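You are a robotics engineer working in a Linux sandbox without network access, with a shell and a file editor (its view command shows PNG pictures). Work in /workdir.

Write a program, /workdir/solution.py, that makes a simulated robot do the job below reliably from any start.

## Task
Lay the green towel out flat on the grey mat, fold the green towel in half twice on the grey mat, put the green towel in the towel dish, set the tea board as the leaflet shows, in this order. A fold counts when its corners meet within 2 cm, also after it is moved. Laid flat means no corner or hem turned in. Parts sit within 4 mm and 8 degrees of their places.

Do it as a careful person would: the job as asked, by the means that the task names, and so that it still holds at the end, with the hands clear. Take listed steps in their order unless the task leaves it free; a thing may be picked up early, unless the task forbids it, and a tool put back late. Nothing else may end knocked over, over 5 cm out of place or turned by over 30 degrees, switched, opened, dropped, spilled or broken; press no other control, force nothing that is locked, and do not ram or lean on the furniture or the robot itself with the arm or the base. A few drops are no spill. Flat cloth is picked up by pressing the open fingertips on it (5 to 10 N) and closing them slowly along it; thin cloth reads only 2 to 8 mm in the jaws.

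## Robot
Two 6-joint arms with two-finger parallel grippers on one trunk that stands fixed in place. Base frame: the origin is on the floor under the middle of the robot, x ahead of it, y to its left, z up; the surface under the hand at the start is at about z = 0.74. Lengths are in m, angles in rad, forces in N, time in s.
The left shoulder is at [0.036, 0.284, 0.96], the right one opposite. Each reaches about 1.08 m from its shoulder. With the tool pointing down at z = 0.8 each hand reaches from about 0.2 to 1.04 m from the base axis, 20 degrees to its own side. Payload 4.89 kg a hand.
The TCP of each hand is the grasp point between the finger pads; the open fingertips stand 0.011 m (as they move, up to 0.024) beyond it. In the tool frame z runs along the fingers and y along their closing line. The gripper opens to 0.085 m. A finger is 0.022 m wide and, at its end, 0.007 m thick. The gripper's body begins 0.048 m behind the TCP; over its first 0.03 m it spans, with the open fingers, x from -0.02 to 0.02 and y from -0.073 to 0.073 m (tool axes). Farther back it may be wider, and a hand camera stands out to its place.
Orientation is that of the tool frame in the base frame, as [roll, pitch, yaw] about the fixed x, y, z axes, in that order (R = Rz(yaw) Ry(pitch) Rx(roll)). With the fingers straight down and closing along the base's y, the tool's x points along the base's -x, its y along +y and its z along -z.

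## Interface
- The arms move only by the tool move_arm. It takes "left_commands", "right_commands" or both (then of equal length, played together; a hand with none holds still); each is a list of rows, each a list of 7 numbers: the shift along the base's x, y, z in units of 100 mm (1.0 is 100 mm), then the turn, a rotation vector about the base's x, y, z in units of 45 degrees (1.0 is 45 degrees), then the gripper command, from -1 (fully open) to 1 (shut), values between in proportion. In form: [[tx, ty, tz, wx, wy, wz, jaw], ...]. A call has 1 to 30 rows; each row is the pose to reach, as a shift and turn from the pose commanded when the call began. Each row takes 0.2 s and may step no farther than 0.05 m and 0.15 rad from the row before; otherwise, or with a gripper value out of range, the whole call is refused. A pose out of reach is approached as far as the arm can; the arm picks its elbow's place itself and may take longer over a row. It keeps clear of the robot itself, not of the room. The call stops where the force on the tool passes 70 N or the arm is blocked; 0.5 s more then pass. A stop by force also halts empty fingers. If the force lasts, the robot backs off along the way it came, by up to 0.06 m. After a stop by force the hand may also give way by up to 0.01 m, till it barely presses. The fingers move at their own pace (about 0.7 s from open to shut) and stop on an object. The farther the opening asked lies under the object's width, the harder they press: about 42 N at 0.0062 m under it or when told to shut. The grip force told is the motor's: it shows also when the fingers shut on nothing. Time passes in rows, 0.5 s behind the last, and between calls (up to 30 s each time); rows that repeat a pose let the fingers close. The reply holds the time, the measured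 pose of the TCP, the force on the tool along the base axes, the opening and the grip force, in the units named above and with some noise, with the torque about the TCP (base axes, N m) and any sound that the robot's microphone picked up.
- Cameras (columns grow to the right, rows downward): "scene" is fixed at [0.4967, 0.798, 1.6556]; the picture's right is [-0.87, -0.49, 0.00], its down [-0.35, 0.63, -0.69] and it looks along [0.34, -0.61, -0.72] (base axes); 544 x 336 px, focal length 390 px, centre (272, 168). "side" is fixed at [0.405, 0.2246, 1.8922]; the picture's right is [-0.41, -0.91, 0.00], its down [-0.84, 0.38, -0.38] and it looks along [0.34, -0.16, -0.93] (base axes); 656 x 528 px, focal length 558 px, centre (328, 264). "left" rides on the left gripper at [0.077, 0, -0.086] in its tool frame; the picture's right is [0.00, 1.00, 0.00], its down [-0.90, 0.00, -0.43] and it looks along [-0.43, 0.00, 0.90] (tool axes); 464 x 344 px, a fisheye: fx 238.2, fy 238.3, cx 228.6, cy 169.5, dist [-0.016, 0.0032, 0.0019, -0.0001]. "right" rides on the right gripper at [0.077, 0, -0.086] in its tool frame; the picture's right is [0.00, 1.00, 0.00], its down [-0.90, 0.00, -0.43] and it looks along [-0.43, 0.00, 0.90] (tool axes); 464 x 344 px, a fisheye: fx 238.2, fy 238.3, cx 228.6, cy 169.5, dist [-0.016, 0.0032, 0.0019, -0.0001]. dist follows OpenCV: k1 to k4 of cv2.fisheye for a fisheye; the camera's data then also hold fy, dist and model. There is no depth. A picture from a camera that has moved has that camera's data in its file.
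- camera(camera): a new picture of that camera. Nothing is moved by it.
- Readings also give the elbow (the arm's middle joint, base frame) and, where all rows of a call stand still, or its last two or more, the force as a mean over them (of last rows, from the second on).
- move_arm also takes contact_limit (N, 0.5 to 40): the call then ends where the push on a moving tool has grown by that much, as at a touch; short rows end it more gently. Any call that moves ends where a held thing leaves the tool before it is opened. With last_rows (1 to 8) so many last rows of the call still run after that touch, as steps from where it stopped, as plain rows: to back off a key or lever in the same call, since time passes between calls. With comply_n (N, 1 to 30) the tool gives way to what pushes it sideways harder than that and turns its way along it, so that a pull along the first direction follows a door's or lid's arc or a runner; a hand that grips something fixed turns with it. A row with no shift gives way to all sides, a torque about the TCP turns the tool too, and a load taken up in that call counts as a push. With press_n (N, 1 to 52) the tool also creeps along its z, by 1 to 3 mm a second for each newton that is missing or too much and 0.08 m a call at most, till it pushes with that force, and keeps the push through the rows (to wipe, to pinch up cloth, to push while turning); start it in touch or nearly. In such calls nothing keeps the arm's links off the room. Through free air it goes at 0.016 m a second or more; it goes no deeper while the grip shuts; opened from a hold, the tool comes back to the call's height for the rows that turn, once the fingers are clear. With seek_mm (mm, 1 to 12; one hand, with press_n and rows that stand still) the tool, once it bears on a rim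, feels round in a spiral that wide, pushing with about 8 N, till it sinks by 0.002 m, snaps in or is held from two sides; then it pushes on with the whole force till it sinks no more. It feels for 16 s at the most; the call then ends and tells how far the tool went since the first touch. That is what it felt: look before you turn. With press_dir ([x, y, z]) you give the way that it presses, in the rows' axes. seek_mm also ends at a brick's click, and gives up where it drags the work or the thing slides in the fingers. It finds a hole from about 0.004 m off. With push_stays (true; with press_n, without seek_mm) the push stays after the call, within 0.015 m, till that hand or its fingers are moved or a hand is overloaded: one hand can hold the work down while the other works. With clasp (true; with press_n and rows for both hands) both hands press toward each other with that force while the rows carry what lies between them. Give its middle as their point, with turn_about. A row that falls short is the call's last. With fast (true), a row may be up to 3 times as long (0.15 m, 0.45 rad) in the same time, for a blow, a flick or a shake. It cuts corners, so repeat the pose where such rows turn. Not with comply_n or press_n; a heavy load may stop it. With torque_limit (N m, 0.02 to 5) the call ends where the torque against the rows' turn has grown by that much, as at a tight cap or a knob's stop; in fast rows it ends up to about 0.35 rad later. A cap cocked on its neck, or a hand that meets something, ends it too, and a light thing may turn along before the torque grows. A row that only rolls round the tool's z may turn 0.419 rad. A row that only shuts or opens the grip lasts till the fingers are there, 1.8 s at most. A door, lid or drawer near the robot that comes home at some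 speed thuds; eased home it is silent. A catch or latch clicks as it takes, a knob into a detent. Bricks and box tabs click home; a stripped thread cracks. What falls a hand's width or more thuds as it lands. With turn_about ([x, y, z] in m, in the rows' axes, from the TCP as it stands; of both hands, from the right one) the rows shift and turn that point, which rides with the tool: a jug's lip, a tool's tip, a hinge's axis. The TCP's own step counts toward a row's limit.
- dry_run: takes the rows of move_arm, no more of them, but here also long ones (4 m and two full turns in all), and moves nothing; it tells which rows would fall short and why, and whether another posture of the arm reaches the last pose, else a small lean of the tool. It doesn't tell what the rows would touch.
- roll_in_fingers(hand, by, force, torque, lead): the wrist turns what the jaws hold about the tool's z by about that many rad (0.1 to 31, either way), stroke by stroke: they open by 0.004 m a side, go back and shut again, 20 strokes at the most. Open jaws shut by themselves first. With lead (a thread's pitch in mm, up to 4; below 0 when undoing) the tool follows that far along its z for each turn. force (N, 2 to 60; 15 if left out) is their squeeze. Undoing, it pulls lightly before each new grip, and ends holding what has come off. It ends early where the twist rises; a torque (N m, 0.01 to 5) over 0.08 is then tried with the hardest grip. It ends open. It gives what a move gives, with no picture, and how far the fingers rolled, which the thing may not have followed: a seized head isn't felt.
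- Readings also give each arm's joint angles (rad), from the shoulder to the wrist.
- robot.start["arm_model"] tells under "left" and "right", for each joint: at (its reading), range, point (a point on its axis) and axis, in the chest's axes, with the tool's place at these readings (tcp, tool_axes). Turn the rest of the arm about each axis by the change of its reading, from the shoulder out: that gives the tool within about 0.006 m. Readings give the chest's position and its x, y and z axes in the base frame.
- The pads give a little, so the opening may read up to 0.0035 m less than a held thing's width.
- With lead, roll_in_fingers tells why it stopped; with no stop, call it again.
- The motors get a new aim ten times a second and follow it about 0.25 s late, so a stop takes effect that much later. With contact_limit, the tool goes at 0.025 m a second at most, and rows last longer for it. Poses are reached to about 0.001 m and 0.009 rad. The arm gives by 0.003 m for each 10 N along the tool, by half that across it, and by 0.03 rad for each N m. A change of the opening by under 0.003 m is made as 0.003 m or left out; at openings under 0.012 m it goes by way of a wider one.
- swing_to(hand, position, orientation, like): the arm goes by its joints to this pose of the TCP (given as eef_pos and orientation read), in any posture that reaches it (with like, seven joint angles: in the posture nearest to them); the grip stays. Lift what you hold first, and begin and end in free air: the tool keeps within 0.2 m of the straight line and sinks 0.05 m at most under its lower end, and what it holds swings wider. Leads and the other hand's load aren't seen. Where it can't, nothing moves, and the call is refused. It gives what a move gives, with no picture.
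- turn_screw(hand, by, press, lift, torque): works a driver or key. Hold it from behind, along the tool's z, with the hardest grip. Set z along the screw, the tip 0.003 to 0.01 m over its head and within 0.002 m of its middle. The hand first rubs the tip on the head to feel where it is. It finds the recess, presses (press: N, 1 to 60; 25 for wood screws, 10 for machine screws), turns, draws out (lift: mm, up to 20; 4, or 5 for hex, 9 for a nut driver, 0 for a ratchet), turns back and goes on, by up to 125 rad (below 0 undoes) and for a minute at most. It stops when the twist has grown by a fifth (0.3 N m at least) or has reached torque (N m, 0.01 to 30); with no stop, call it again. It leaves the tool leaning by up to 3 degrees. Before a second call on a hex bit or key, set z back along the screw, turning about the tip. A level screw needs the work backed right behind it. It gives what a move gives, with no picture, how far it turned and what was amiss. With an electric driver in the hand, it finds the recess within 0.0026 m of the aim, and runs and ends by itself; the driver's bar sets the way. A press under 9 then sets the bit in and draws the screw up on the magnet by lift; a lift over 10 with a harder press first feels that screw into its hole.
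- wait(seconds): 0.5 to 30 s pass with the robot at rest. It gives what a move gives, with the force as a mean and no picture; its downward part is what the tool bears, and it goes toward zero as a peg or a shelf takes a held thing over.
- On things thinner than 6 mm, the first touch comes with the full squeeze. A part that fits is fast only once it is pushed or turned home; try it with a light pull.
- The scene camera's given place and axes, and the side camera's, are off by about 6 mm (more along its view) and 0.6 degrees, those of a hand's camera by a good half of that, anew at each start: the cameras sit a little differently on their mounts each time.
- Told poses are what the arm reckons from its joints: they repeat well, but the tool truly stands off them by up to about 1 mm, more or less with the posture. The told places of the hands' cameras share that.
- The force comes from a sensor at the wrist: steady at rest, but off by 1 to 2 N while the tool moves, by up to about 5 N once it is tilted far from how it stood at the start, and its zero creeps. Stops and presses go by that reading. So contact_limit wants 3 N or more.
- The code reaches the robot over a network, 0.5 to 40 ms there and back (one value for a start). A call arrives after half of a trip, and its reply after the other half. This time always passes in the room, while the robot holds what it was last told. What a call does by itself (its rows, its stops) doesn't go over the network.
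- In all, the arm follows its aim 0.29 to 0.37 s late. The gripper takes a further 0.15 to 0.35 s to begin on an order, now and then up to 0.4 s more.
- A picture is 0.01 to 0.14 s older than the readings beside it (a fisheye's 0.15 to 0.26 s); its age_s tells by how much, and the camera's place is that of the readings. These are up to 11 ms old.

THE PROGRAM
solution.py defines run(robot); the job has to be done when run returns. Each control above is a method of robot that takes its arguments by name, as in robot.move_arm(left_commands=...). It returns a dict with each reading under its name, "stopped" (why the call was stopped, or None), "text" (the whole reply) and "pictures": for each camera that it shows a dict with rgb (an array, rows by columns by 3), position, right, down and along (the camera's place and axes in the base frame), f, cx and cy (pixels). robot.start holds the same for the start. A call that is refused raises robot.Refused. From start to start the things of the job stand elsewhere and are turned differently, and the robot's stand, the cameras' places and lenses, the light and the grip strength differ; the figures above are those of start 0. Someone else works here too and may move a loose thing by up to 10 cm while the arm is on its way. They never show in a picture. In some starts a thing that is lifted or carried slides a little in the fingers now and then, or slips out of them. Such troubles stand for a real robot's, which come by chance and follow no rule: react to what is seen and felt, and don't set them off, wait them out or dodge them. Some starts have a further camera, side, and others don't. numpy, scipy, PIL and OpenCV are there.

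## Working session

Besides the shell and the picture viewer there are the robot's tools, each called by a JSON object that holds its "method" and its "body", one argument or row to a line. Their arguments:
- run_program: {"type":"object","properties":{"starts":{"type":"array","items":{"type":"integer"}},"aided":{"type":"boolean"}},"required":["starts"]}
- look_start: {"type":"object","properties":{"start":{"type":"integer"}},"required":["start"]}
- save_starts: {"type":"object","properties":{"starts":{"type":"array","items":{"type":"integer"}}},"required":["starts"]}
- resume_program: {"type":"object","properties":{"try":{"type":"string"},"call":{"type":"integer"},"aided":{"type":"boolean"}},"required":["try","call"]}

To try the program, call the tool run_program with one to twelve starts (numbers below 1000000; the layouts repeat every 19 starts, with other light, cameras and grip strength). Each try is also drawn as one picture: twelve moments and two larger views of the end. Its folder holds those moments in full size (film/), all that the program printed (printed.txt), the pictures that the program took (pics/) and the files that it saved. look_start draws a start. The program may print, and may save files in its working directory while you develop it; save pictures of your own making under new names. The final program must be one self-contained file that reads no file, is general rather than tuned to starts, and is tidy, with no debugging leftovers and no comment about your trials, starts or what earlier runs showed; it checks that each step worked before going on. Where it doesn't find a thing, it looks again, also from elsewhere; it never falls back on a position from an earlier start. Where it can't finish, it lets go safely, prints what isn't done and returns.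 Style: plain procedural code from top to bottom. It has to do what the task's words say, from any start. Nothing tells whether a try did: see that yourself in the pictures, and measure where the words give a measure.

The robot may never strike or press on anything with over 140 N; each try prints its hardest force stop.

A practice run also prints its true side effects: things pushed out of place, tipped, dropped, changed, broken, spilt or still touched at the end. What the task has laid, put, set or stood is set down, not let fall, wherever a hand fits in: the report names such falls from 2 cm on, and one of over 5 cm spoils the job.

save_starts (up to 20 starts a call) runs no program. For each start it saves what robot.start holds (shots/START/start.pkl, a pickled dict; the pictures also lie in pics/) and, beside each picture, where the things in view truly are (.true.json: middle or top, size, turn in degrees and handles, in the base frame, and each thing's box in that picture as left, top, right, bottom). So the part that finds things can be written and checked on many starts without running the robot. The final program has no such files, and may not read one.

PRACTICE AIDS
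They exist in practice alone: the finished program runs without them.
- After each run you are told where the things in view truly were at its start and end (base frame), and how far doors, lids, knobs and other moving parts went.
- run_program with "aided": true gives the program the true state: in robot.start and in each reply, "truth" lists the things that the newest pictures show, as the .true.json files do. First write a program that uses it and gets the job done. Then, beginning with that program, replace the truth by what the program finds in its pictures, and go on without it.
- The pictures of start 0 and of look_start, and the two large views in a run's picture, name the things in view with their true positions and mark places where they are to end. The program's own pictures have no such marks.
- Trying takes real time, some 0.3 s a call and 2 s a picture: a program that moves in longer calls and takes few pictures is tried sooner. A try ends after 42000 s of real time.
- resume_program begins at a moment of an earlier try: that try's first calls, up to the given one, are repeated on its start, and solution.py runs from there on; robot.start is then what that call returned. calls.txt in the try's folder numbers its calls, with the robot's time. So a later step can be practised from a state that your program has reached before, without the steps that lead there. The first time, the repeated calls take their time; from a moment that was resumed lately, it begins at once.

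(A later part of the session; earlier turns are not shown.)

```bash
cd /workdir; sed -n 1,520p solution.py
```

```text
"""Lays out the green towel, folds it twice, puts it in its dish, and sets the tea board.

All things are found in the pictures of the two hand cameras. Each step checks its own result and
raises Trouble if it fell short; the hands are then made free and that part of the job is done over.
"""
import contextlib
import re

import numpy as np
import cv2
from scipy import ndimage, optimize
from scipy.spatial.transform import Rotation as Rot

HANDS = ("left", "right")
DOWN = np.diag([-1.0, 1.0, -1.0])
UP = np.array([0.0, 0.0, 1.0])
# The heights of the table, the mat and the tea board.
TABLE, TOP, BOARD_TOP = 0.74, 0.741, 0.756
# The sides of the things.
MAT, DISH, TOWEL, BOARD = 0.42, 0.205, 0.317, (0.176, 0.138)
# The heading along which both hands can hold the towel's diagonal.
DIAGONAL = 1.36
# The robot, its last readings and all that has been found so far.
S = {}


class Trouble(Exception):
    """A step did not go as it should."""


def V(*a):
    return np.array(a, float)


def flat(a):
    return V(np.cos(a), np.sin(a), 0)


def lifted(p, z=0.0):
    return V(p[0], p[1], z)


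def angle(v):
    return np.arctan2(v[1], v[0])


def wrap(a):
    return (a + np.pi) % (2 * np.pi) - np.pi


def unit(v):
    v = np.asarray(v, float)
    return v / (np.linalg.norm(v) + 1e-12)


def turn(axis, angle):
    return Rot.from_rotvec(unit(axis) * angle).as_matrix()


def tool(yaw=0.0, lean=0.0, toward=0.0):
    """Fingers down, turned by yaw, then leaned so that they point toward that heading."""
    return turn([np.sin(toward), -np.cos(toward), 0], lean) @ turn([0, 0, 1], yaw) @ DOWN


def begin(robot):
    S.update(robot=robot, now=robot.start, laden=False, handled=False, jaw={}, fix={h: np.zeros(6) for h in HANDS})
    for h in HANDS:
        w = robot.start[h + "_gripper_width"]
        S["jaw"][h] = 0.0 if w < 0.015 else w


def pose(h):
    r = S["now"]
    return np.array(r[h + "_eef_pos"]), Rot.from_euler("xyz", r[h + "_orientation"]).as_matrix()


def rows_for(h, path):
    p0, R0 = pose(h)
    return [[*((p - p0) / 0.1), *(Rot.from_matrix(R @ R0.T).as_rotvec() / (np.pi / 4)),
             float(np.clip(1 - 2 * w / 0.085, -1, 1))] for p, R, w in path]


def between(a, b, t, twist=0.0):
    rv = Rot.from_matrix(b[1] @ a[1].T).as_rotvec()
    return (a[0] + (b[0] - a[0]) * t, Rot.from_rotvec(rv * t).as_matrix() @ a[1] @ turn([0, 0, 1], twist * t),
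            a[2] + (b[2] - a[2]) * t)


def unwinding(h, a, b):
    """The whole turn about the tool's z, if any, that keeps the last joint off its stop between two poses."""
    rolls = [links(h, *between(a, b, t)[:2])["roll"] for t in np.linspace(0, 1, 9)]
    return np.unwrap(rolls)[-1] - rolls[-1]


def move(left=None, right=None, step=0.045, spin=0.14, hold=0, **opts):
    """Moves the hands together through their waypoints (place, axes, opening); a part that is None or left out stays as it was."""
    goals = {h: g for h, g in (("left", left), ("right", right)) if g is not None}
    goals = {h: (g if isinstance(g, list) else [g]) for h, g in goals.items()}
    last = {h: (*pose(h), S["jaw"][h]) for h in goals}
    paths = {h: [] for h in goals}
    for k in range(max(map(len, goals.values()))):
        nxt, twist, n = {}, {}, 1
        for h, g in goals.items():
            w = tuple(g[min(k, len(g) - 1)]) + (None,) * 3
            nxt[h] = tuple(last[h][i] if w[i] is None else w[i] for i in range(3))
            twist[h] = unwinding(h, last[h], nxt[h])
            turned = between(last[h], nxt[h], 0.01, twist[h])[1] @ last[h][1].T
            n = max(n, np.linalg.norm(nxt[h][0] - last[h][0]) / step, 100 * Rot.from_matrix(turned).magnitude() / spin)
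        n = int(np.ceil(n))
        for h in goals:
            paths[h] += [between(last[h], nxt[h], t, twist[h]) for t in np.arange(1, n + 1) / n]
        last = nxt
    for h in goals:
        paths[h] += [paths[h][-1]] * hold
    for h in goals:
        for p, R, _ in paths[h]:
            if not feasible(h, p, R, -0.003):
                raise Trouble("a place is out of the " + h + " arm's reach")
    for first in range(0, len(paths[h]), 30):
        rows = {h: paths[h][first:first + 30] for h in goals}
        try:
            r = S["now"] = S["robot"].move_arm(**{h + "_commands": rows_for(h, rows[h]) for h in goals}, **opts)
        except S["robot"].Refused as refusal:
            raise Trouble(str(refusal))
        why = r["stopped"] or ""
        row = re.search(r"row (\d+)", why)
        last = (int(row[1]) if row else len(rows[h])) - 1
        S["jaw"].update({h: rows[h][last][2] for h in goals})
        if S["laden"] and not squeezes("right"):
            raise Trouble("a thing slipped out of the fingers")
        if "left the tool" in why:
            return move(**{h: paths[h][first + last:] for h in goals}, step=step, spin=spin, **opts)
        if why and "contact_limit" in opts:
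            break
        if why or "out of reach" in r["text"]:
            raise Trouble(why or "an arm fell short")
    return r


def go(h, *way, **opts):
    return move(**{h: list(way)}, **opts)


def shot(h):
    return corrected(S["robot"].camera(camera=h)["pictures"][h], S["fix"][h])


def axes(pic):
    return np.array([pic["right"], pic["down"], pic["along"]], float)


def project(pic, P):
    q = (np.asarray(P, float) - pic["position"]) @ axes(pic).T
    if "dist" not in pic:
        return q[..., :2] / np.maximum(q[..., 2:], 1e-6) * pic["f"] + [pic["cx"], pic["cy"]]
    r = np.hypot(q[..., 0], q[..., 1]) + 1e-12
    t = np.arctan2(r, q[..., 2])
    d = t * (1 + sum(k * t ** (2 * i + 2) for i, k in enumerate(pic["dist"]))) / r
    return q[..., :2] * d[..., None] * [pic["f"], pic["fy"]] + [pic["cx"], pic["cy"]]


def rays(pic, uv):
    m = (np.asarray(uv, float) - [pic["cx"], pic["cy"]]) / [pic["f"], pic.get("fy", pic["f"])]
    if "dist" not in pic:
        q = np.concatenate([m, np.ones_like(m[..., :1])], -1)
    else:
        d = np.linalg.norm(m, axis=-1, keepdims=True) + 1e-12
        t = d
        for _ in range(5):
            t = d / (1 + sum(k * t ** (2 * i + 2) for i, k in enumerate(pic["dist"])))
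        q = np.concatenate([m / d * np.sin(t), np.cos(t)], -1)
    q = q @ axes(pic)
    return q / np.linalg.norm(q, axis=-1, keepdims=True)


def on_plane(pic, uv, z):
    d = rays(pic, uv)
    return pic["position"] + d * ((z - pic["position"][2]) / d[..., 2:])


def links(h, p, R):
    """Elbow, forearm end and wrist centre for a tool pose, the reach to spare and the last joint's turn."""
    model = S["robot"].start["arm_model"][h]
    base = np.array(model["point"][0]) + S["robot"].start["chest position"]
    side = 1.0 if h == "right" else -1.0
    wrist = p - 0.242 * R[:, 2]
    d = wrist - base
    a = np.arctan2(d[1], d[0]) - side * np.arcsin(min(1.0, 0.134 / np.hypot(d[0], d[1])))
    out, across = np.array([np.cos(a), np.sin(a), 0]), np.array([-np.sin(a), np.cos(a), 0])
    u = unit(np.cross(R[:, 2], across))
    end = wrist - 0.1 * u - side * 0.134 * across
    r, z = (end - base) @ out, (end - base)[2]
    far = np.hypot(r, z)
    rise = np.arctan2(z, r) + np.arccos(np.clip((far ** 2 + 0.425 ** 2 - 0.392 ** 2) / (0.85 * far), -1, 1))
    elbow = base + 0.425 * (np.cos(rise) * out + [0, 0, np.sin(rise)])
    bend = np.arctan2(u[2], u @ out) - np.arctan2((end - elbow)[2], (end - elbow) @ out)
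    return dict(elbow=elbow, end=end, wrist=wrist, across=side * across, spare=0.817 - far, bend=bend,
                roll=np.arctan2(-R[:, 1] @ u, -R[:, 0] @ u), skew=abs(R[:, 2] @ across))


def feasible(h, p, R, spare=0.015):
    k = links(h, p, R)
    clear = all(k[j][2] > 0.872 - max(0, 0.565 - k[j][0]) for j in ("end", "wrist"))
    return clear and k["spare"] > spare and k["skew"] < 0.93 and abs(k["roll"]) < 3.03 and k["bend"] < 3.12 - 3 * spare


def width(h):
    return S["now"][h + "_gripper_width"]


def squeezes(h):
    return S["now"][h + "_finger_force"] > 4


def heading(h, p):
    """The direction in which the arm stretches to reach p."""
    base = np.array(S["robot"].start["arm_model"][h]["point"][0]) + S["robot"].start["chest position"]
    d = (p - base)[:2]
    return angle(d) + (1 if h == "left" else -1) * np.arcsin(0.134 / np.linalg.norm(d))


def point(head, lean, roll=0.0):
    """Fingers leaned from straight down toward a heading, then rolled about their own line."""
    return tool(head, lean, head) @ turn(UP, roll)


def upright(h, p, yaw, level=0.62, spare=0.016, least=0.0):
    """Fingers down and turned by yaw; leaned only as far as the reach needs, up to level about their closing line."""
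    out = flat(heading(h, p))
    side = flat(yaw) * (1 if flat(yaw) @ out > 0 else -1)
    for k in np.arange(least, 1.2, 0.02):
        R = turn(np.cross(out, UP), max(0, k - level)) @ tool(yaw, min(k, level), angle(side))
        if links(h, over(p, R, 0.0), R)["spare"] > spare:
            break
    return R


def tip_length(opening):
    """How far the fingertips stand beyond the TCP."""
    return 0.024 - 0.05715 * (1 - np.sqrt(1 - ((opening / 2 - 0.0054) / 0.05715) ** 2))


def fingertips(h):
    p, R = pose(h)
    return p + R[:, 2] * tip_length(min(width(h), 0.085))


def over(p, R, opening):
    """The TCP's place at which the lowest point between the fingertips is at p."""
    return p - R[:, 2] * tip_length(opening) - R[:, 0] * 0.011 * np.clip(-R[2, 0] * 10, -1, 1)


def resting(p, R, opening=0.0):
    """The waypoint that brings the lower fingertip to p's height."""
    return over(p + UP * abs(R[2, 1]) * (opening / 2 + 0.007), R, opening), R, opening


def tips(h, p, yaw, opening=0.0, **leaning):
    """The waypoint that brings the fingertips to p, as upright as the reach allows."""
    return resting(p, upright(h, p, yaw, **leaning), opening)


def drawn_in(h, p, spare=0.005):
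    """The waypoint at p with the tool's present axes, drawn in as far as the reach needs."""
    while links(h, p, pose(h)[1])["spare"] < spare:
        p = p - 0.004 * flat(heading(h, p))
    return (p,)


def at_height(h, z, spare=0.005):
    return drawn_in(h, lifted(pose(h)[0], z), spare)


def aside(h):
    """The waypoint that takes a hand outward, away from the other one."""
    p, R = pose(h)
    ways = [drawn_in(h, p + [0, shift if h == "left" else -shift, 0.02]) for shift in (0.1, 0.06, 0.03)]
    return next((way for way in ways if feasible(h, way[0], R, 0)), (p,))


def above(h, z):
    return at_height(h, max(pose(h)[0][2], z))


def wrench(h):
    """The force on the tool, and the torque about the middle between the fingertips."""
    force, torque = (V(*S["now"][h + key]) for key in ("_wrist_force", "_torque"))
    return force, torque - np.cross(fingertips(h) - pose(h)[0], force)


# ---- Seeing the mat, the dish and the towel ----

def plan_view(pic, centre, half, z, res=0.001):
    """The picture laid onto the plane z: columns run along x and rows along y, from centre - half."""
    ticks = np.arange(-half, half, res)
    X, Y = np.meshgrid(centre[0] + ticks, centre[1] + ticks)
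    uv = project(pic, np.stack([X, Y, np.full_like(X, z)], -1)).astype(np.float32)
    return cv2.remap(pic["rgb"].astype(np.float32), uv[..., 0], uv[..., 1], cv2.INTER_LINEAR)


def sample(image, uv):
    """The image's values at these pixel places; zero outside it."""
    at = [uv[..., 1], uv[..., 0]]
    if image.ndim == 2:
        return ndimage.map_coordinates(image.astype(np.float32), at, order=1)
    return np.stack([sample(image[..., k], uv) for k in range(3)], -1)


def balanced(view):
    """Colours relative to the pale table top, which makes up the brightest part of a plan view. Burnt-out colours are filled up."""
    light, burnt = view.sum(-1), view > 247

    def brightest(where):
        low, high = np.percentile(light[where], [85, 97])
        return np.median(view[where & (light >= low) & (light <= high)], 0)

    tint = brightest((light > 30) & ~burnt.any(-1))
    view = view / (tint * (brightest(light > 30) / tint).max())
    return np.where(burnt, view.max(-1, keepdims=True), view)


def find_rectangle(mask, centre, half, res, size, yaws):
    """Middle, yaw and fit (up to 1) of the rectangle of that size that the mask fills best while it leaves its rim free."""
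    reach = int((np.hypot(*size) / 2 + 0.02) / res)
    X, Y = np.meshgrid(*[np.arange(-reach, reach + 1) * res] * 2)
    best = (None, 0.0, -1.0)
    for yaw in yaws:
        out = np.maximum(abs(X * np.cos(yaw) + Y * np.sin(yaw)) - size[0] / 2, abs(Y * np.cos(yaw) - X * np.sin(yaw)) - size[1] / 2)
        parts = ((out < 0, 0.5), ((out < 0) & (out > -0.014), 0.5), ((out >= 0) & (out < 0.014), -0.7))
        kernel = sum(part * weight / part.sum() for part, weight in parts)
        _, fit, _, at = cv2.minMaxLoc(cv2.filter2D(mask.astype(np.float32), -1, kernel, borderType=cv2.BORDER_CONSTANT))
        if fit > best[2]:
            best = (V(*(np.array(at) * res + centre[:2] - half), 0), yaw, fit)
    return best


def find_mat(pic, centre):
    r, g, b = np.moveaxis(balanced(plan_view(pic, centre, 0.55, TOP, 0.004)), -1, 0)
    greys = [(g > 0.3) & (g < 0.88) & (b > cool * r) & (b < 1.4 * r) & (abs(g - r) < 0.12 * g) for cool in (0.95, 1.0, 1.04, 1.08)]
    middle, yaw, fit = max((find_rectangle(grey, centre, 0.55, 0.004, (MAT, MAT), np.arange(-0.2, 0.21, 0.04)) for grey in greys), key=lambda found: found[2])
    return (middle, yaw) if fit > 0.6 else None


def find_dish(pic, centre):
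    r, g, b = np.moveaxis(balanced(plan_view(pic, centre, 0.3, TOP + 0.017, 0.002)), -1, 0)
    wood = (r > 1.1 * g) & ((g < 0.35) | (r * b > 1.05 * g * g))
    middle, yaw, fit = find_rectangle(wood, centre, 0.3, 0.002, (DISH, DISH), np.arange(-0.78, 0.78, 0.03))
    return (middle, yaw) if fit > 0.45 else None


def find_board(pic, centre):
    r, g, b = np.moveaxis(balanced(plan_view(pic, centre, 0.3, TOP + 0.017, 0.002)), -1, 0)
    wood = (r > 1.1 * g) & (b < 0.78 * g) & (g > 0.35)
    middle, yaw, fit = find_rectangle(wood, centre, 0.3, 0.002, BOARD, np.arange(0, np.pi, 0.04))
    return (middle, yaw) if fit > 0.4 else None


def mat_edges(pic, middle, yaw, search):
    """Pixels on the mat's four edges, with the number of the edge that each lies on."""
    found = []
    across = np.arange(-search, search, 0.0005)
    for k in range(4):
        out = flat(yaw + k * np.pi / 2)
        points = (lifted(middle, TOP) + np.linspace(-0.19, 0.19, 40)[:, None, None] * np.cross(UP, out)
                  + (MAT / 2 + across)[:, None] * out)
        pixels = project(pic, points)
        for uv, rgb in zip(pixels, sample(pic["rgb"], pixels)):
            light = rgb.mean(1)
            dark, pale = rgb[:8].mean(0) + 1, rgb[-8:].mean(0) + 1
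            ratio = dark / pale
            if 0.45 < ratio.mean() < 0.8 and np.ptp(ratio) < 0.12 and light.min() > 0.85 * dark.mean() > 30:
                i = np.argmax(ndimage.gaussian_filter1d(light, 3, order=1))
                if 8 < i < len(across) - 9:
                    found.append((*uv[i], k))
    return np.array(found).reshape(-1, 3)


def corrected(pic, fix):
    """The picture with its camera shifted and turned on its mount."""
    right, down, along = Rot.from_rotvec(fix[3:6]).as_matrix() @ axes(pic)
    return dict(pic, position=pic["position"] + fix[:3] @ axes(pic), right=right, down=down, along=along)


def calibrate(pics, middle, yaw, doubt):
    """How a hand's camera sits on its mount and where the mat lies, from views of the mat's edges and a guess with that doubt."""
    x = guess = np.r_[np.zeros(6), middle[:2], yaw, MAT / 2]
    leeway = np.r_[[0.003] * 3, [0.006] * 3, doubt, doubt, 2 * doubt, 0.001]
    for search in (0.022, 0.012):
        edges = [mat_edges(corrected(pic, x), x[6:8], x[8], search) for pic in pics]
        if sum(map(len, edges)) < 100:
            raise Trouble("too little of the mat's edge was seen")

        def errors(x):
            out = [(x - guess) / leeway]
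            for pic, e in zip(pics, edges):
                points = on_plane(corrected(pic, x), e[:, :2], TOP)
                normal = np.stack([np.cos(x[8] + e[:, 2] * np.pi / 2), np.sin(x[8] + e[:, 2] * np.pi / 2)], 1)
                far = np.linalg.norm(points - pic["position"], axis=1)
                out.append(np.arcsinh((((points[:, :2] - x[6:8]) * normal).sum(1) - x[9]) / (0.001 * far)) / 6)
            return np.concatenate(out)

        x = optimize.least_squares(errors, x, x_scale=0.003).x
    return x[:6], V(x[6], x[7], 0), x[8]


def table_edge(pic, start, out):
    """Where the pale table top ends on the way outward from that place: the first sharp drop of the light along a straight line."""
    steps = np.arange(0, 0.35, 0.001)
    points = lifted(start, TABLE) + np.linspace(-0.12, 0.12, 60)[:, None, None] * np.cross(UP, out) + steps[:, None] * out
    light = np.log(sample(pic["rgb"], project(pic, points)).sum(-1) + 30)
    drop = -np.median(ndimage.gaussian_filter1d(light, 2, order=1), 0)
    first = np.argmax(drop > 0.025)
    if not first:
        raise Trouble("the table's edge was not seen")
    return start + out * steps[first + drop[first:first + 7].argmax()]


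def greenness(rgb):
    r, g, b = np.moveaxis(np.asarray(rgb, np.float32), -1, 0)
    return np.minimum(g - r, g - b) / (g + r + 8)


def towel_mask(pic, centre, half, z):
    """The largest green patch of a plan view."""
    mask = greenness(cv2.GaussianBlur(plan_view(pic, centre, half, z), (0, 0), 1.2)) > 0.015
    labels, count = ndimage.label(ndimage.binary_opening(mask, np.ones((3, 3))))
    sizes = np.bincount(labels.ravel())[1:]
    return ndimage.binary_fill_holes(labels == 1 + np.argmax(sizes)) if count and sizes.max() > 4000 else None


def outline(pic, centre, z=TOP + 0.002, half=0.36):
    """The towel's outline on the table as points 1 mm apart, anticlockwise."""
    mask = towel_mask(pic, centre, half, z)
    if mask is None:
        return None
    c = cv2.findContours(mask.astype(np.uint8), cv2.RETR_EXTERNAL, cv2.CHAIN_APPROX_NONE)[0][0][:, 0].astype(float)
    if cv2.contourArea(c.astype(np.float32), True) < 0:
        c = c[::-1]
    c = np.mean([np.roll(c, k, 0) for k in range(-2, 3)], 0)
    s = np.r_[0, np.cumsum(np.linalg.norm(np.roll(c, -1, 0) - c, axis=1))]
    c = np.stack([np.interp(np.arange(0, s[-1]), s[:-1], c[:, k], period=s[-1]) for k in (0, 1)], 1)
    return c * 0.001 + np.asarray(centre)[:2] - half


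def line(points):
    """Middle and direction (from the first to the last point) of a straight line through the points."""
    m = points.mean(0)
    d = np.linalg.svd(points - m, full_matrices=False)[2][0]
    return m, d * np.sign(d @ (points[-1] - points[0]))


def meet(a, b):
    t = np.linalg.solve(np.c_[a[1], -b[1]], b[0] - a[0])
    return a[0] + a[1] * t[0]


def vertices(rim, arm=45):
    """Outward corners of an outline, each with the direction of the side that leads to it."""
    a, b = rim - np.roll(rim, 14, 0), np.roll(rim, -14, 0) - rim
    bend = np.arctan2(a[:, 0] * b[:, 1] - a[:, 1] * b[:, 0], (a * b).sum(1))
    peak = np.max([np.roll(bend, k) for k in range(-14, 15)], 0)
    out = []
    for i in np.flatnonzero((bend == peak) & (bend > 0.5)):
        before, after = (line(rim[(i + k * np.arange(8, arm)) % len(rim)]) for k in (-1, 1))
        opening = np.arccos(np.clip(before[1] @ after[1], -1, 1))
        p = meet(before, after) if 0.3 < opening < 2.6 else rim[i]
        out.append((lifted(p), -lifted(before[1])))
    return out


def box(rim):
    """Corners of the rectangle that fits an outline: near right, far right, far left, near left."""
    yaw = np.radians((cv2.minAreaRect((rim * 1000).astype(np.float32))[2] + 45) % 90 - 45)
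    sides = []
    for k in range(4):
        out = flat(yaw + (k - 1) * np.pi / 2)[:2]
        depth, along = rim @ out, rim @ [-out[1], out[0]]
        near = (depth > depth.max() - 0.03) & (along > along.min() + 0.025) & (along < along.max() - 0.025)
        sides.append((out * (np.median(depth[near]) if near.any() else depth.max()), V(-out[1], out[0])))
    return np.array([lifted(meet(sides[k - 1], sides[k])) for k in range(4)])


def extremes(rim):
    """The outline's own four corners, in the order of box."""
    corners = box(rim)
    ahead = angle(corners[1] - corners[0])
    return np.array([lifted(rim[np.argmax(rim @ flat(ahead + (k - 1.5) * np.pi / 2)[:2])]) for k in range(4)])


def lost_tips(rim):
    """For each corner, the place where the lines of its two hems meet, and how far the outline keeps from it."""
    found = []
    for corner in box(rim):
        at = np.linalg.norm(rim - corner[:2], axis=1).argmin()
        tip = meet(*[line(rim[(at + k * np.arange(22, 60)) % len(rim)]) for k in (-1, 1)])
        tip = tip if np.linalg.norm(tip - corner[:2]) < 0.03 else corner[:2]
        found.append((lifted(tip), np.linalg.norm(rim - tip, axis=1).min()))
    return found


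def shortfalls(rim):
    """Places round an outline, every fourth a corner, each with the way from it to the rim of the square that a flat towel would fill."""
    corners = box(rim)
    yaw = angle(corners[1] - corners[0])

    def beyond(x):
        out = abs((rim - x[:2]) @ turn(UP, x[2])[:2, :2]).max(1) - TOWEL / 2 + 0.002
        return np.where(out > 0, 3 * out, out)

    x = optimize.least_squares(beyond, [*corners.mean(0)[:2], yaw], loss="soft_l1", f_scale=0.003, x_scale=[1, 1, 5]).x
    found = []
    for k in range(16):
        out = flat(x[2] + (k // 4 - 1) * np.pi / 2)[:2]
        along = V(-out[1], out[0])
        goal = x[:2] + (TOWEL / 2 - 0.002) * (out + (k % 4 / 2 - 1) * along)
        place = rim[np.linalg.norm(rim - goal, axis=1).argmin()]
        found.append((lifted(place), lifted(goal - place) * ((goal - place) @ (out - along * (k % 4 == 0)) > 0)))
    return found
```

```bash
cd /workdir; sed -n 520,880p solution.py
```

```text
def hanging_tip(pics, top):
    """The lowest tip of the towel that hangs from top: the lowest part of the space that is green in all views."""
    ticks = np.arange(-0.15, 0.15, 0.004)
    grid = top + np.stack(np.meshgrid(ticks, ticks, -np.arange(0.04, 0.5, 0.004), indexing="ij"), -1)
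    solid = np.ones(grid.shape[:3], bool)
    core = solid.copy()
    for pic in pics:
        rgb = cv2.GaussianBlur(pic["rgb"].astype(np.float32), (0, 0), 0.8)
        r, g, b = np.moveaxis(rgb / np.median((rgb + 1) / (rgb[..., 1:2] + 1), (0, 1)), -1, 0)
        faint = np.minimum(2 * g - r - b, 2 * np.minimum(g - r, g - b) + 0.05 * g) > 0.05 * g + 0.25
        sure = ndimage.binary_opening(faint & (2 * g - r - b > 0.25 * g + 1), np.ones((3, 3)))
        faint = ndimage.binary_dilation(ndimage.binary_closing(faint, np.ones((5, 5))), iterations=2)
        core[core] = sample(sure, project(pic, grid[core])) > 0.5
        solid[solid] = sample(faint, project(pic, grid[solid])) > 0.4
    labels, count = ndimage.label(core, np.ones((3, 3, 3)))
    sizes = np.bincount(labels.ravel())[1:]
    if not count or sizes.max() < 100:
        return None
    core = np.isin(labels, 1 + np.flatnonzero(sizes > 0.1 * sizes.max()))
    points = grid[ndimage.binary_dilation(core, np.ones((3, 3, 3)), 12, solid)]
    low = points[np.argsort(points[:, 2])[:3]].mean(0)
    return lifted(points[(points[:, 2] < low[2] + 0.011) & (np.linalg.norm(points - low, axis=1) < 0.03)].mean(0), low[2])


def trace(strength):
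    """The smooth path through an image, one column to each row, that gathers the most strength, and its mean strength."""
    bend = 0.6 * np.subtract.outer(*[np.arange(strength.shape[1])] * 2) ** 2
    total, back = strength[0], []
    for row in strength[1:]:
        back.append((total - bend).argmax(1))
        total = row + (total - bend).max(1)
    path = [total.argmax()]
    for came in back[::-1]:
        path.append(came[path[-1]])
    return path[::-1], total.max() / len(strength)


def hem_lines(pic, place, ahead):
    """How far ahead of that place the towel ends, and how far within that the hem of its upper layer runs."""
    along, steps = np.linspace(-0.04, 0.04, 81), np.arange(-0.03, 0.012, 0.0003)

    def strip(offset, slope):
        points = lifted(place, TOP + 0.001) + along[:, None, None] * np.cross(UP, ahead) + (offset + steps + slope * along[:, None])[..., None] * ahead
        return sample(pic["rgb"], project(pic, points)) + 1

    end = 0.006
    for _ in range(2):
        drops = {slope: -ndimage.gaussian_filter1d(greenness(strip(end, slope)).mean(0), 3, order=1) for slope in np.arange(-0.12, 0.125, 0.01)}
        slope = max(drops, key=lambda slope: drops[slope].max())
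        end += steps[drops[slope].argmax()]
    light, inner = ndimage.gaussian_filter(np.log(strip(end, slope).sum(-1)), (1.5, 2.2)), abs(steps + 0.015) < 0.011
    rise = np.roll(light, 5, 1) - light
    rise = (rise - ndimage.median_filter(rise, (1, 21)))[:, inner]
    path, contrast = trace(np.minimum(rise / (np.median(abs(rise)) + 0.001), 8))
    bare = np.percentile(-steps[inner][path], 40) - 0.0008
    return end, bare * (contrast > 3.5)


def layer_edges(pic, tip, side, inward):
    """How far inward of the towel's tip its outline runs along that side, and how far the hem of its top layer."""
    steps = np.arange(-0.022, 0.04, 0.0003)
    rgb = sample(pic["rgb"], project(pic, tip + np.arange(0.007, 0.075, 0.001)[:, None, None] * side + steps[:, None] * inward)) + 1
    green = ndimage.binary_opening(greenness(ndimage.gaussian_filter(rgb, (1.5, 2.2, 0))) > 0.015, np.ones((1, 7)))
    edge = hem = ndimage.median_filter((green | (steps > 0.03)).argmax(1), 5)
    strength = np.clip(hem_strength(rgb), -2, 6) * (steps < 0.035)
    while True:
        path, contrast = trace(strength * (np.arange(len(steps)) > hem[:, None] + 7))
        if contrast < 4.1:
            return steps[edge[:16].min()], steps[hem[:6].max()]
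        hem = np.array(path)


def hem_strength(rgb):
    """How clearly a strip of cloth grows lighter from column to column, as it does at the hem of a higher layer."""
    light = ndimage.gaussian_filter(np.log(rgb.sum(-1)), (1.5, 2.1))
    rise = np.roll(light, -5, 1) - light
    rise = rise - ndimage.median_filter(rise, (1, 21))
    return rise / (np.median(abs(rise[:, rise.shape[1] // 2:])) + 0.001)


def splay(pic, corners, z):
    """The top layer's loose corner, and how far it falls short of the outline along the second crease and across it.

    A lower layer that sticks out counts twice, as it hides as much.
    """
    rim = outline(pic, corners[3], z, 0.12)
    a, b = unit(corners[2] - corners[3]), unit(corners[0] - corners[3])
    tip = None if rim is None else lifted(rim[np.argmin(rim @ (a + b)[:2])], z)
    if tip is None or np.linalg.norm((tip - corners[3])[:2]) > 0.025:
        return None
    (left, left_hem), (near, near_hem) = layer_edges(pic, tip, a, b), layer_edges(pic, tip, b, a)
    return tip + left_hem * b + near_hem * a, left_hem - left - min(0, left + 0.003), near_hem - near


# ---- Seeing the tea things ----

# Each round thing: the height and the radii of the band that shows from above, and its look as rings (shade, from, to, weight).
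LOOKS = {
    "teapot": (0.052, 0.014, 0.021, (("dim", 0, 0.015, 0.6), ("red", 0.019, 0.025, 0.4), ("dim", 0.019, 0.023, -0.6))),
    "strainer": (0.039, 0.014, 0.024, (("steel", 0, 0.019, 1), ("steel", 0.026, 0.032, -0.7), ("blue", 0, 0.02, -1))),
    "lid": (0.009, 0.018, 0.025, (("clay", 0, 0.019, 1), ("clay", 0.033, 0.04, -1), ("dim", 0, 0.015, -0.5))),
    "cup": (0.034, 0.018, 0.026, (("blue", 0, 0.021, 1), ("blue", 0.027, 0.033, -0.7))),
    "big ring": (0.003, 0.019, 0.029, (("line", 0.023, 0.0255, 1), ("line", 0, 0.018, -1), ("wood", 0, 0.018, 0.5), ("any", 0, 0.018, -0.5))),
    "small ring": (0.003, 0.013, 0.023, (("line", 0.017, 0.0195, 1), ("line", 0, 0.013, -1), ("wood", 0, 0.013, 0.5), ("any", 0, 0.013, -0.5))),
}


def shades(pic, centre, z):
    """Masks of a plan view, 0.6 m wide, for the colours of the tea things."""
    r, g, b = np.moveaxis(balanced(cv2.GaussianBlur(plan_view(pic, centre, 0.3, z), (0, 0), 0.8)), -1, 0)
    seen = r + g + b > 0
    return dict(any=np.ones_like(seen), dim=seen & (g < 0.24), red=r > 1.12 * g, blue=(b > 1.18 * g) & (r < 0.9 * g),
                clay=(r > 1.19 * g) & (r * b > 1.06 * g * g) & (g > 0.13),
                steel=(g > 0.05) & (g < 0.55) & (r < 1.25 * g) & (r > 0.88 * g) & (b > 0.8 * g) & (b < 1.2 * g),
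                wood=(r > 1.08 * g) & (b < 0.88 * g) & (g > 0.35), line=g < 0.86 * cv2.morphologyEx(g, cv2.MORPH_CLOSE, np.ones((11, 11))))


def find_round(pic, kind, centre, foot, within, least=0.78):
    """All things of that kind that stand on the height foot within that distance of centre, the best fit first."""
    masks = shades(pic, centre, foot + LOOKS[kind][0])
    radius = np.hypot(*np.mgrid[-42:43, -42:43]) * 0.001
    fit = 0
    for shade, inner, outer, weight in LOOKS[kind][3]:
        band = (radius >= inner) & (radius <= outer)
        fit = fit + cv2.filter2D(masks[shade].astype(np.float32), -1, band * weight / band.sum())
    Y, X = np.mgrid[-300:300, -300:300] * 0.001
    fit = fit * ((np.hypot(X, Y) < within) & (X + centre[0] > S["front"]) & (Y + centre[1] > S["side"] + 0.01))
    found = []
    while fit.max() > least:
        at = np.unravel_index(fit.argmax(), fit.shape)
        near = np.hypot(X - X[at], Y - Y[at])
        best = (near < 0.008) & (fit > fit[at] - 0.03)
        found.append(V(centre[0] + X[best].mean(), centre[1] + Y[best].mean(), foot))
        fit[near < 0.04] = 0
    return found


def centred(pic, kind, place):
    """The exact middle of a round thing: where its edges are sharpest when averaged round the circle."""
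    height, inner, outer, _ = LOOKS[kind]
    spokes = np.array([flat(a) for a in np.arange(0, 2 * np.pi, np.pi / 30)])
    points = place + height * UP + np.arange(inner, outer, 0.0003)[:, None, None] * spokes
    image = np.sqrt(pic["rgb"].astype(np.float32))

    def blur(shift):
        profile = sample(image, project(pic, points + lifted(shift) * 0.001)).mean(1)
        return -(ndimage.gaussian_filter1d(profile, 1.5, axis=0, order=1) ** 2).sum()

    shift = optimize.brute(blur, [(-4, 4)] * 2, Ns=9, finish=None)
    return place + 0.001 * lifted(optimize.fmin(blur, shift, xtol=0.03, initial_simplex=shift + [[0, 0], [0.5, 0], [0, 0.5]], disp=False))


def spout_heading(pic, place):
    """The direction of the teapot's spout, which from above is wider, longer and darker than the handle opposite."""
    image = np.log(pic["rgb"][..., 1] + 8.0)
    across = np.linspace(-0.007, 0.007, 29)

    def shadow(a):
        points = place + 0.042 * UP + np.linspace(0.038, 0.054, 12)[:, None, None] * flat(a) + across[:, None] * flat(a + np.pi / 2)
        light = sample(image, project(pic, points)).mean(0)
        return np.maximum(0, min(light[0], light[-1]) - light)

    a = max(np.arange(0, np.pi, 0.03), key=lambda a: sum(shadow(a + k) @ (0.007 - abs(across)) for k in (0, np.pi)))
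    ends = [shadow(a) + 1e-6, shadow(a + np.pi) + 1e-6]
    return a + sum(end @ across / end.sum() for end in ends) / 0.09 + np.pi * (ends[1].sum() > ends[0].sum())


def board_frame(pic, centre, row):
    """The tea board's middle and its axes: along the row of small rings, in the sense of row, and from there toward the big ring."""
    found = find_board(pic, centre)
    rings = find_round(pic, "small ring", found[0], BOARD_TOP, 0.1) if found else []
    if not rings:
        return None
    middle, along = found[0], flat(found[1])
    if len(rings) > 1:
        along = lifted(line(np.array([centred(pic, "small ring", ring) for ring in rings]))[1])
    across = np.cross(UP, along)
    return middle, np.c_[along * np.sign(along @ row), across * np.sign(across @ (middle - rings[0])), UP]


# ---- Laying the towel out ----

def on_mat(x, y, z=0.0):
    """A place given from the mat's middle, with its height over the mat."""
    return S["mat"] + [x, y, TOP + z]


def survey():
    """The towel's outline as the left hand sees it from over the mat."""
    for y in (0, -0.05):
        go("left", above("left", 0.86), (on_mat(-0.11, y, 0.35), point(0, 0.1), 0.085), hold=2)
        rim = outline(shot("left"), S["mat"])
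        if rim is not None:
            return rim
    raise Trouble("the green towel does not lie on the mat")


def parking(h):
    """The waypoints that take a hand out of the other one's way."""
    return [above(h, 0.86), (on_mat(-0.3, 0.15, 0.38), point(-0.1, 0.5)) if h == "left" else (on_mat(-0.27, -0.42, 0.22), point(0.7, 0.3))]


def locate_mat():
    """Finds the mat and the table's edges, and learns from the mat's outline how both hand cameras sit on their mounts."""
    S["fix"] = {h: np.zeros(6) for h in HANDS}
    move(left=above("left", 1.09), right=above("right", 1.12))
    for y in (0.35, 0.1, 0.6):
        go("left", (V(0.72, y, 1.09), point(0, 0.12), 0.085), hold=2)
        pics = [shot("left")]
        found = find_mat(pics[0], V(0.8, y))
        if found:
            break
    else:
        raise Trouble("the grey mat was not found")
    S["mat"] = found[0]
    for x, y, spin in ((-0.04, 0.05, -1.5), (-0.12, 0.1, 0.0), (-0.12, -0.1, 0.0), (-0.04, -0.05, 1.5)):
        go("left", (on_mat(x, y, 0.22), tool(spin)), hold=3)
        pics.append(shot("left"))
    S["fix"]["left"], S["mat"], yaw = calibrate(pics, *found, 0.05)
    S["front"] = table_edge(corrected(pics[-2], S["fix"]["left"]), on_mat(-MAT / 2 - 0.01, -0.1), V(-1, 0, 0))[0]
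    go("left", *parking("left"))
    pics = []
    for x, y, z, spin in ((-0.17, -0.16, 0.33, 0.7), (-0.14, -0.15, 0.2, 2.2), (-0.1, -0.2, 0.2, -0.8)):
        go("right", tips("right", on_mat(x, y, z), spin, 0.085, level=0), hold=2)
        pics.append(shot("right"))
    S["fix"]["right"] = calibrate(pics, S["mat"], yaw, 0.002)[0]
    board = find_board(pics[-1], on_mat(-0.1, -0.3))
    S["edge"] = S["mat"][1] - MAT / 2 + 0.015
    if board:
        S["edge"] = max(S["edge"], board[0][1] + abs(V(np.sin(board[1]), np.cos(board[1]))) @ BOARD / 2 + 0.03)
    S["lane"] = max(min(S["mat"][1] - 0.03, 0.4), S["edge"] - 0.008 + TOWEL / 2)
    go("right", above("right", 1.1), (on_mat(0, -0.49, 0.36), tool(0, 0.25), 0.085), hold=2)
    S["side"] = table_edge(shot("right"), on_mat(0, -0.47), V(0, -1, 0))[1]


def pressing(force):
    return dict(press_n=force, press_dir=[0, 0, -1])


def stand(jobs, opening, force=7, height=0.08):
    """The open fingertips are set down and levelled till both press. A job is their middle, closing direction and the tool's axes."""
    rise = dict.fromkeys(jobs, 0.0)

    def aim(h, height=0.0):
        middle, out, R = jobs[h]
        R = turn(np.cross(UP, out), rise[h] / (opening + 0.007)) @ R
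        behind = lifted(R[:, 2]) * max(0, height - 0.01) / R[2, 2]
        return over(lifted(middle, TOP + height) + behind, R, opening), R, opening

    move(**{h: [aim(h, height), aim(h, 0.025)] for h in jobs}, hold=3)
    free = {h: wrench(h) for h in jobs}
    move(**{h: [aim(h, 0.01), aim(h, 0.003)] for h in jobs}, contact_limit=6)
    for _ in range(6):
        move(**{h: (None, aim(h)[1]) for h in jobs}, hold=3, **pressing(force))
        push = {h: (wrench(h)[0] - free[h][0])[2] for h in jobs}
        share = {h: (free[h][1] - wrench(h)[1]) @ np.cross(UP, jobs[h][1]) / max(2, push[h]) / (opening / 2 + 0.0035) for h in jobs}
        if all(push[h] > 0.65 * force and abs(share[h]) < 0.55 for h in jobs):
            break
        for h in jobs:
            rise[h] -= 0.0006 * np.clip(share[h], -1, 1) * (push[h] > 0.5 * force)


def gather(hands, opening, force=7, lift=0.03):
    """The fingertips close slowly while they press, and lift the ridge of cloth that rises between them."""
    closing = [(None, None, w) for w in np.linspace(opening, 0, int(opening / 0.004) + 1)[1:]]
    move(**dict.fromkeys(hands, closing), hold=2, **pressing(force))
    move(**{h: above(h, pose(h)[0][2] + lift) for h in hands})


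def pinch(jobs, opening, force=7, lift=0.03):
    stand(jobs, opening, force)
    gather(list(jobs), opening, force, lift)


def grip(h, middle, out, yaw, least=0.0, spare=0.02):
    """A job for pinch, with the fingers as upright as the reach allows; at its limit they are turned a little, to stay level."""
    toward = np.sign(np.sin(2 * (heading(h, middle) - yaw)))
    for skew in np.arange(0, 0.55, 0.05):
        R = upright(h, lifted(middle, TOP), yaw + toward * skew, spare=spare, least=least)
        if abs(R[2, 1]) < 1e-6:
            break
    return middle, turn(UP, toward * skew) @ out, R


def holds(h):
    return S["jaw"][h] == 0 and width(h) > 0.0005


def over_heap(h, place):
    """The tool's axes for a pinch at that place. The right hand leans so that its forearm stays over this table."""
    if h == "left":
        return upright(h, place, heading(h, place), spare=0.03, least=0.1)
    lean = 0.15
    while lean < 0.5 and links(h, place, point(-1.1, lean))["end"][1] < S["side"] + 0.034:
        lean += 0.03
    R = point(-1.1, lean)
    while lean < 0.7 and not feasible(h, over(place, R, 0.04), R, 0.03):
        lean += 0.03
        R = point(-0.6, lean)
    return R


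def lift_heap(h):
    """The hand pinches the towel well inside its rim, if it lies on that hand's part of the table."""
    place, half = (on_mat(0, -0.08), 0.33) if h == "left" else (on_mat(0.1, -0.55), 0.25)
    go(h, above(h, 1.1), (lifted(place, 1.1) + [-0.1, 0.06, 0], tool(0, 0.25), 0.085), hold=2)
    for attempt in range(9):
        mask = towel_mask(shot(h), place, half, TOP + 0.01)
        depth = ndimage.distance_transform_edt(mask) if mask is not None else np.zeros((1, 1))
        inner = np.argwhere(depth > min(30 + 3 * attempt, max(20, depth.max() - 3)))[:, ::-1] * 0.001 + place[:2] - half
        inner = inner[inner[:, 0] > S["front"] + 0.016]
        if not len(inner):
            break
        found = lifted(inner[np.argmin(np.linalg.norm(inner - S["mat"][:2], axis=1) if h == "left" else inner @ flat(-0.45)[:2])], TOP)
        moved, place, R = np.linalg.norm(found - place), found, over_heap(h, found)
        if moved < 0.03 and pose(h)[0][2] < 1.0:
            pinch({h: (place, R[:, 1], R)}, 0.04, lift=0.1)
            if width(h) > 0.0019 - 0.0001 * attempt:
                return True
            go(h, at_height(h, TOP + 0.04), (None, None, 0.04), hold=3)
        go(h, (place - 0.2 * R[:, 2] + [-0.012, 0.01, 0], R, 0.085), hold=2)
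    go(h, above(h, 1.1), *parking(h)[1:])
    return False


def pick_up():
    """The hands look for the towel in turn, the left one first once it has been handled. It ends up hanging from the right one."""
    h = next((h for h in (HANDS if S["handled"] else HANDS[::-1]) if lift_heap(h)), None)
    if h is None:
        raise Trouble("the green towel was not found or could not be picked up")
    S["handled"] = True
    if h == "right":
        go("right", above("right", 1.03), (on_mat(-0.01, -0.45, 0.48), point(0.3, 0.9)),
           (on_mat(-0.07, -0.22, 0.62), point(heading("right", on_mat(-0.07, -0.22)), 1.35)))
    else:
        go("left", above("left", 1.15))
        hang_from_left()
        catch_lowest("right", 0.55, 1.7)
        pass_over("right")


def withdraw(hands=HANDS):
    """The open fingers rise slowly off the towel, and the right hand makes way."""
    move(**{h: above(h, min(pose(h)[0][2], 0.83) + 0.03) for h in hands}, step=0.01)
    move(**{h: above(h, 0.86) for h in hands})
    if "right" in hands:
        go("right", *parking("right"))


def put_down():
    """The hands draw apart and back, and whatever one still holds of the towel is lowered onto the mat.

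    If the towel was lost in the air, both grippers first shut to feel whether it has caught on a finger.
    """
    shut = [h for h in HANDS if S["jaw"][h] == 0]
    if shut and not any(map(holds, HANDS)) and all(pose(h)[0][2] > 1.0 for h in HANDS):
        move(**{h: (None, None, 0.0) for h in HANDS}, hold=2)
    keeper = next((h for h in [*filter(holds, HANDS), *shut] if pose(h)[0][2] > 0.8 or pose(h)[0][0] < S["front"] + 0.03), None)
    free = [h for h in HANDS if h != keeper]
    move(**{h: (None, None, max(0.05, S["jaw"][h])) for h in free}, hold=3)
```

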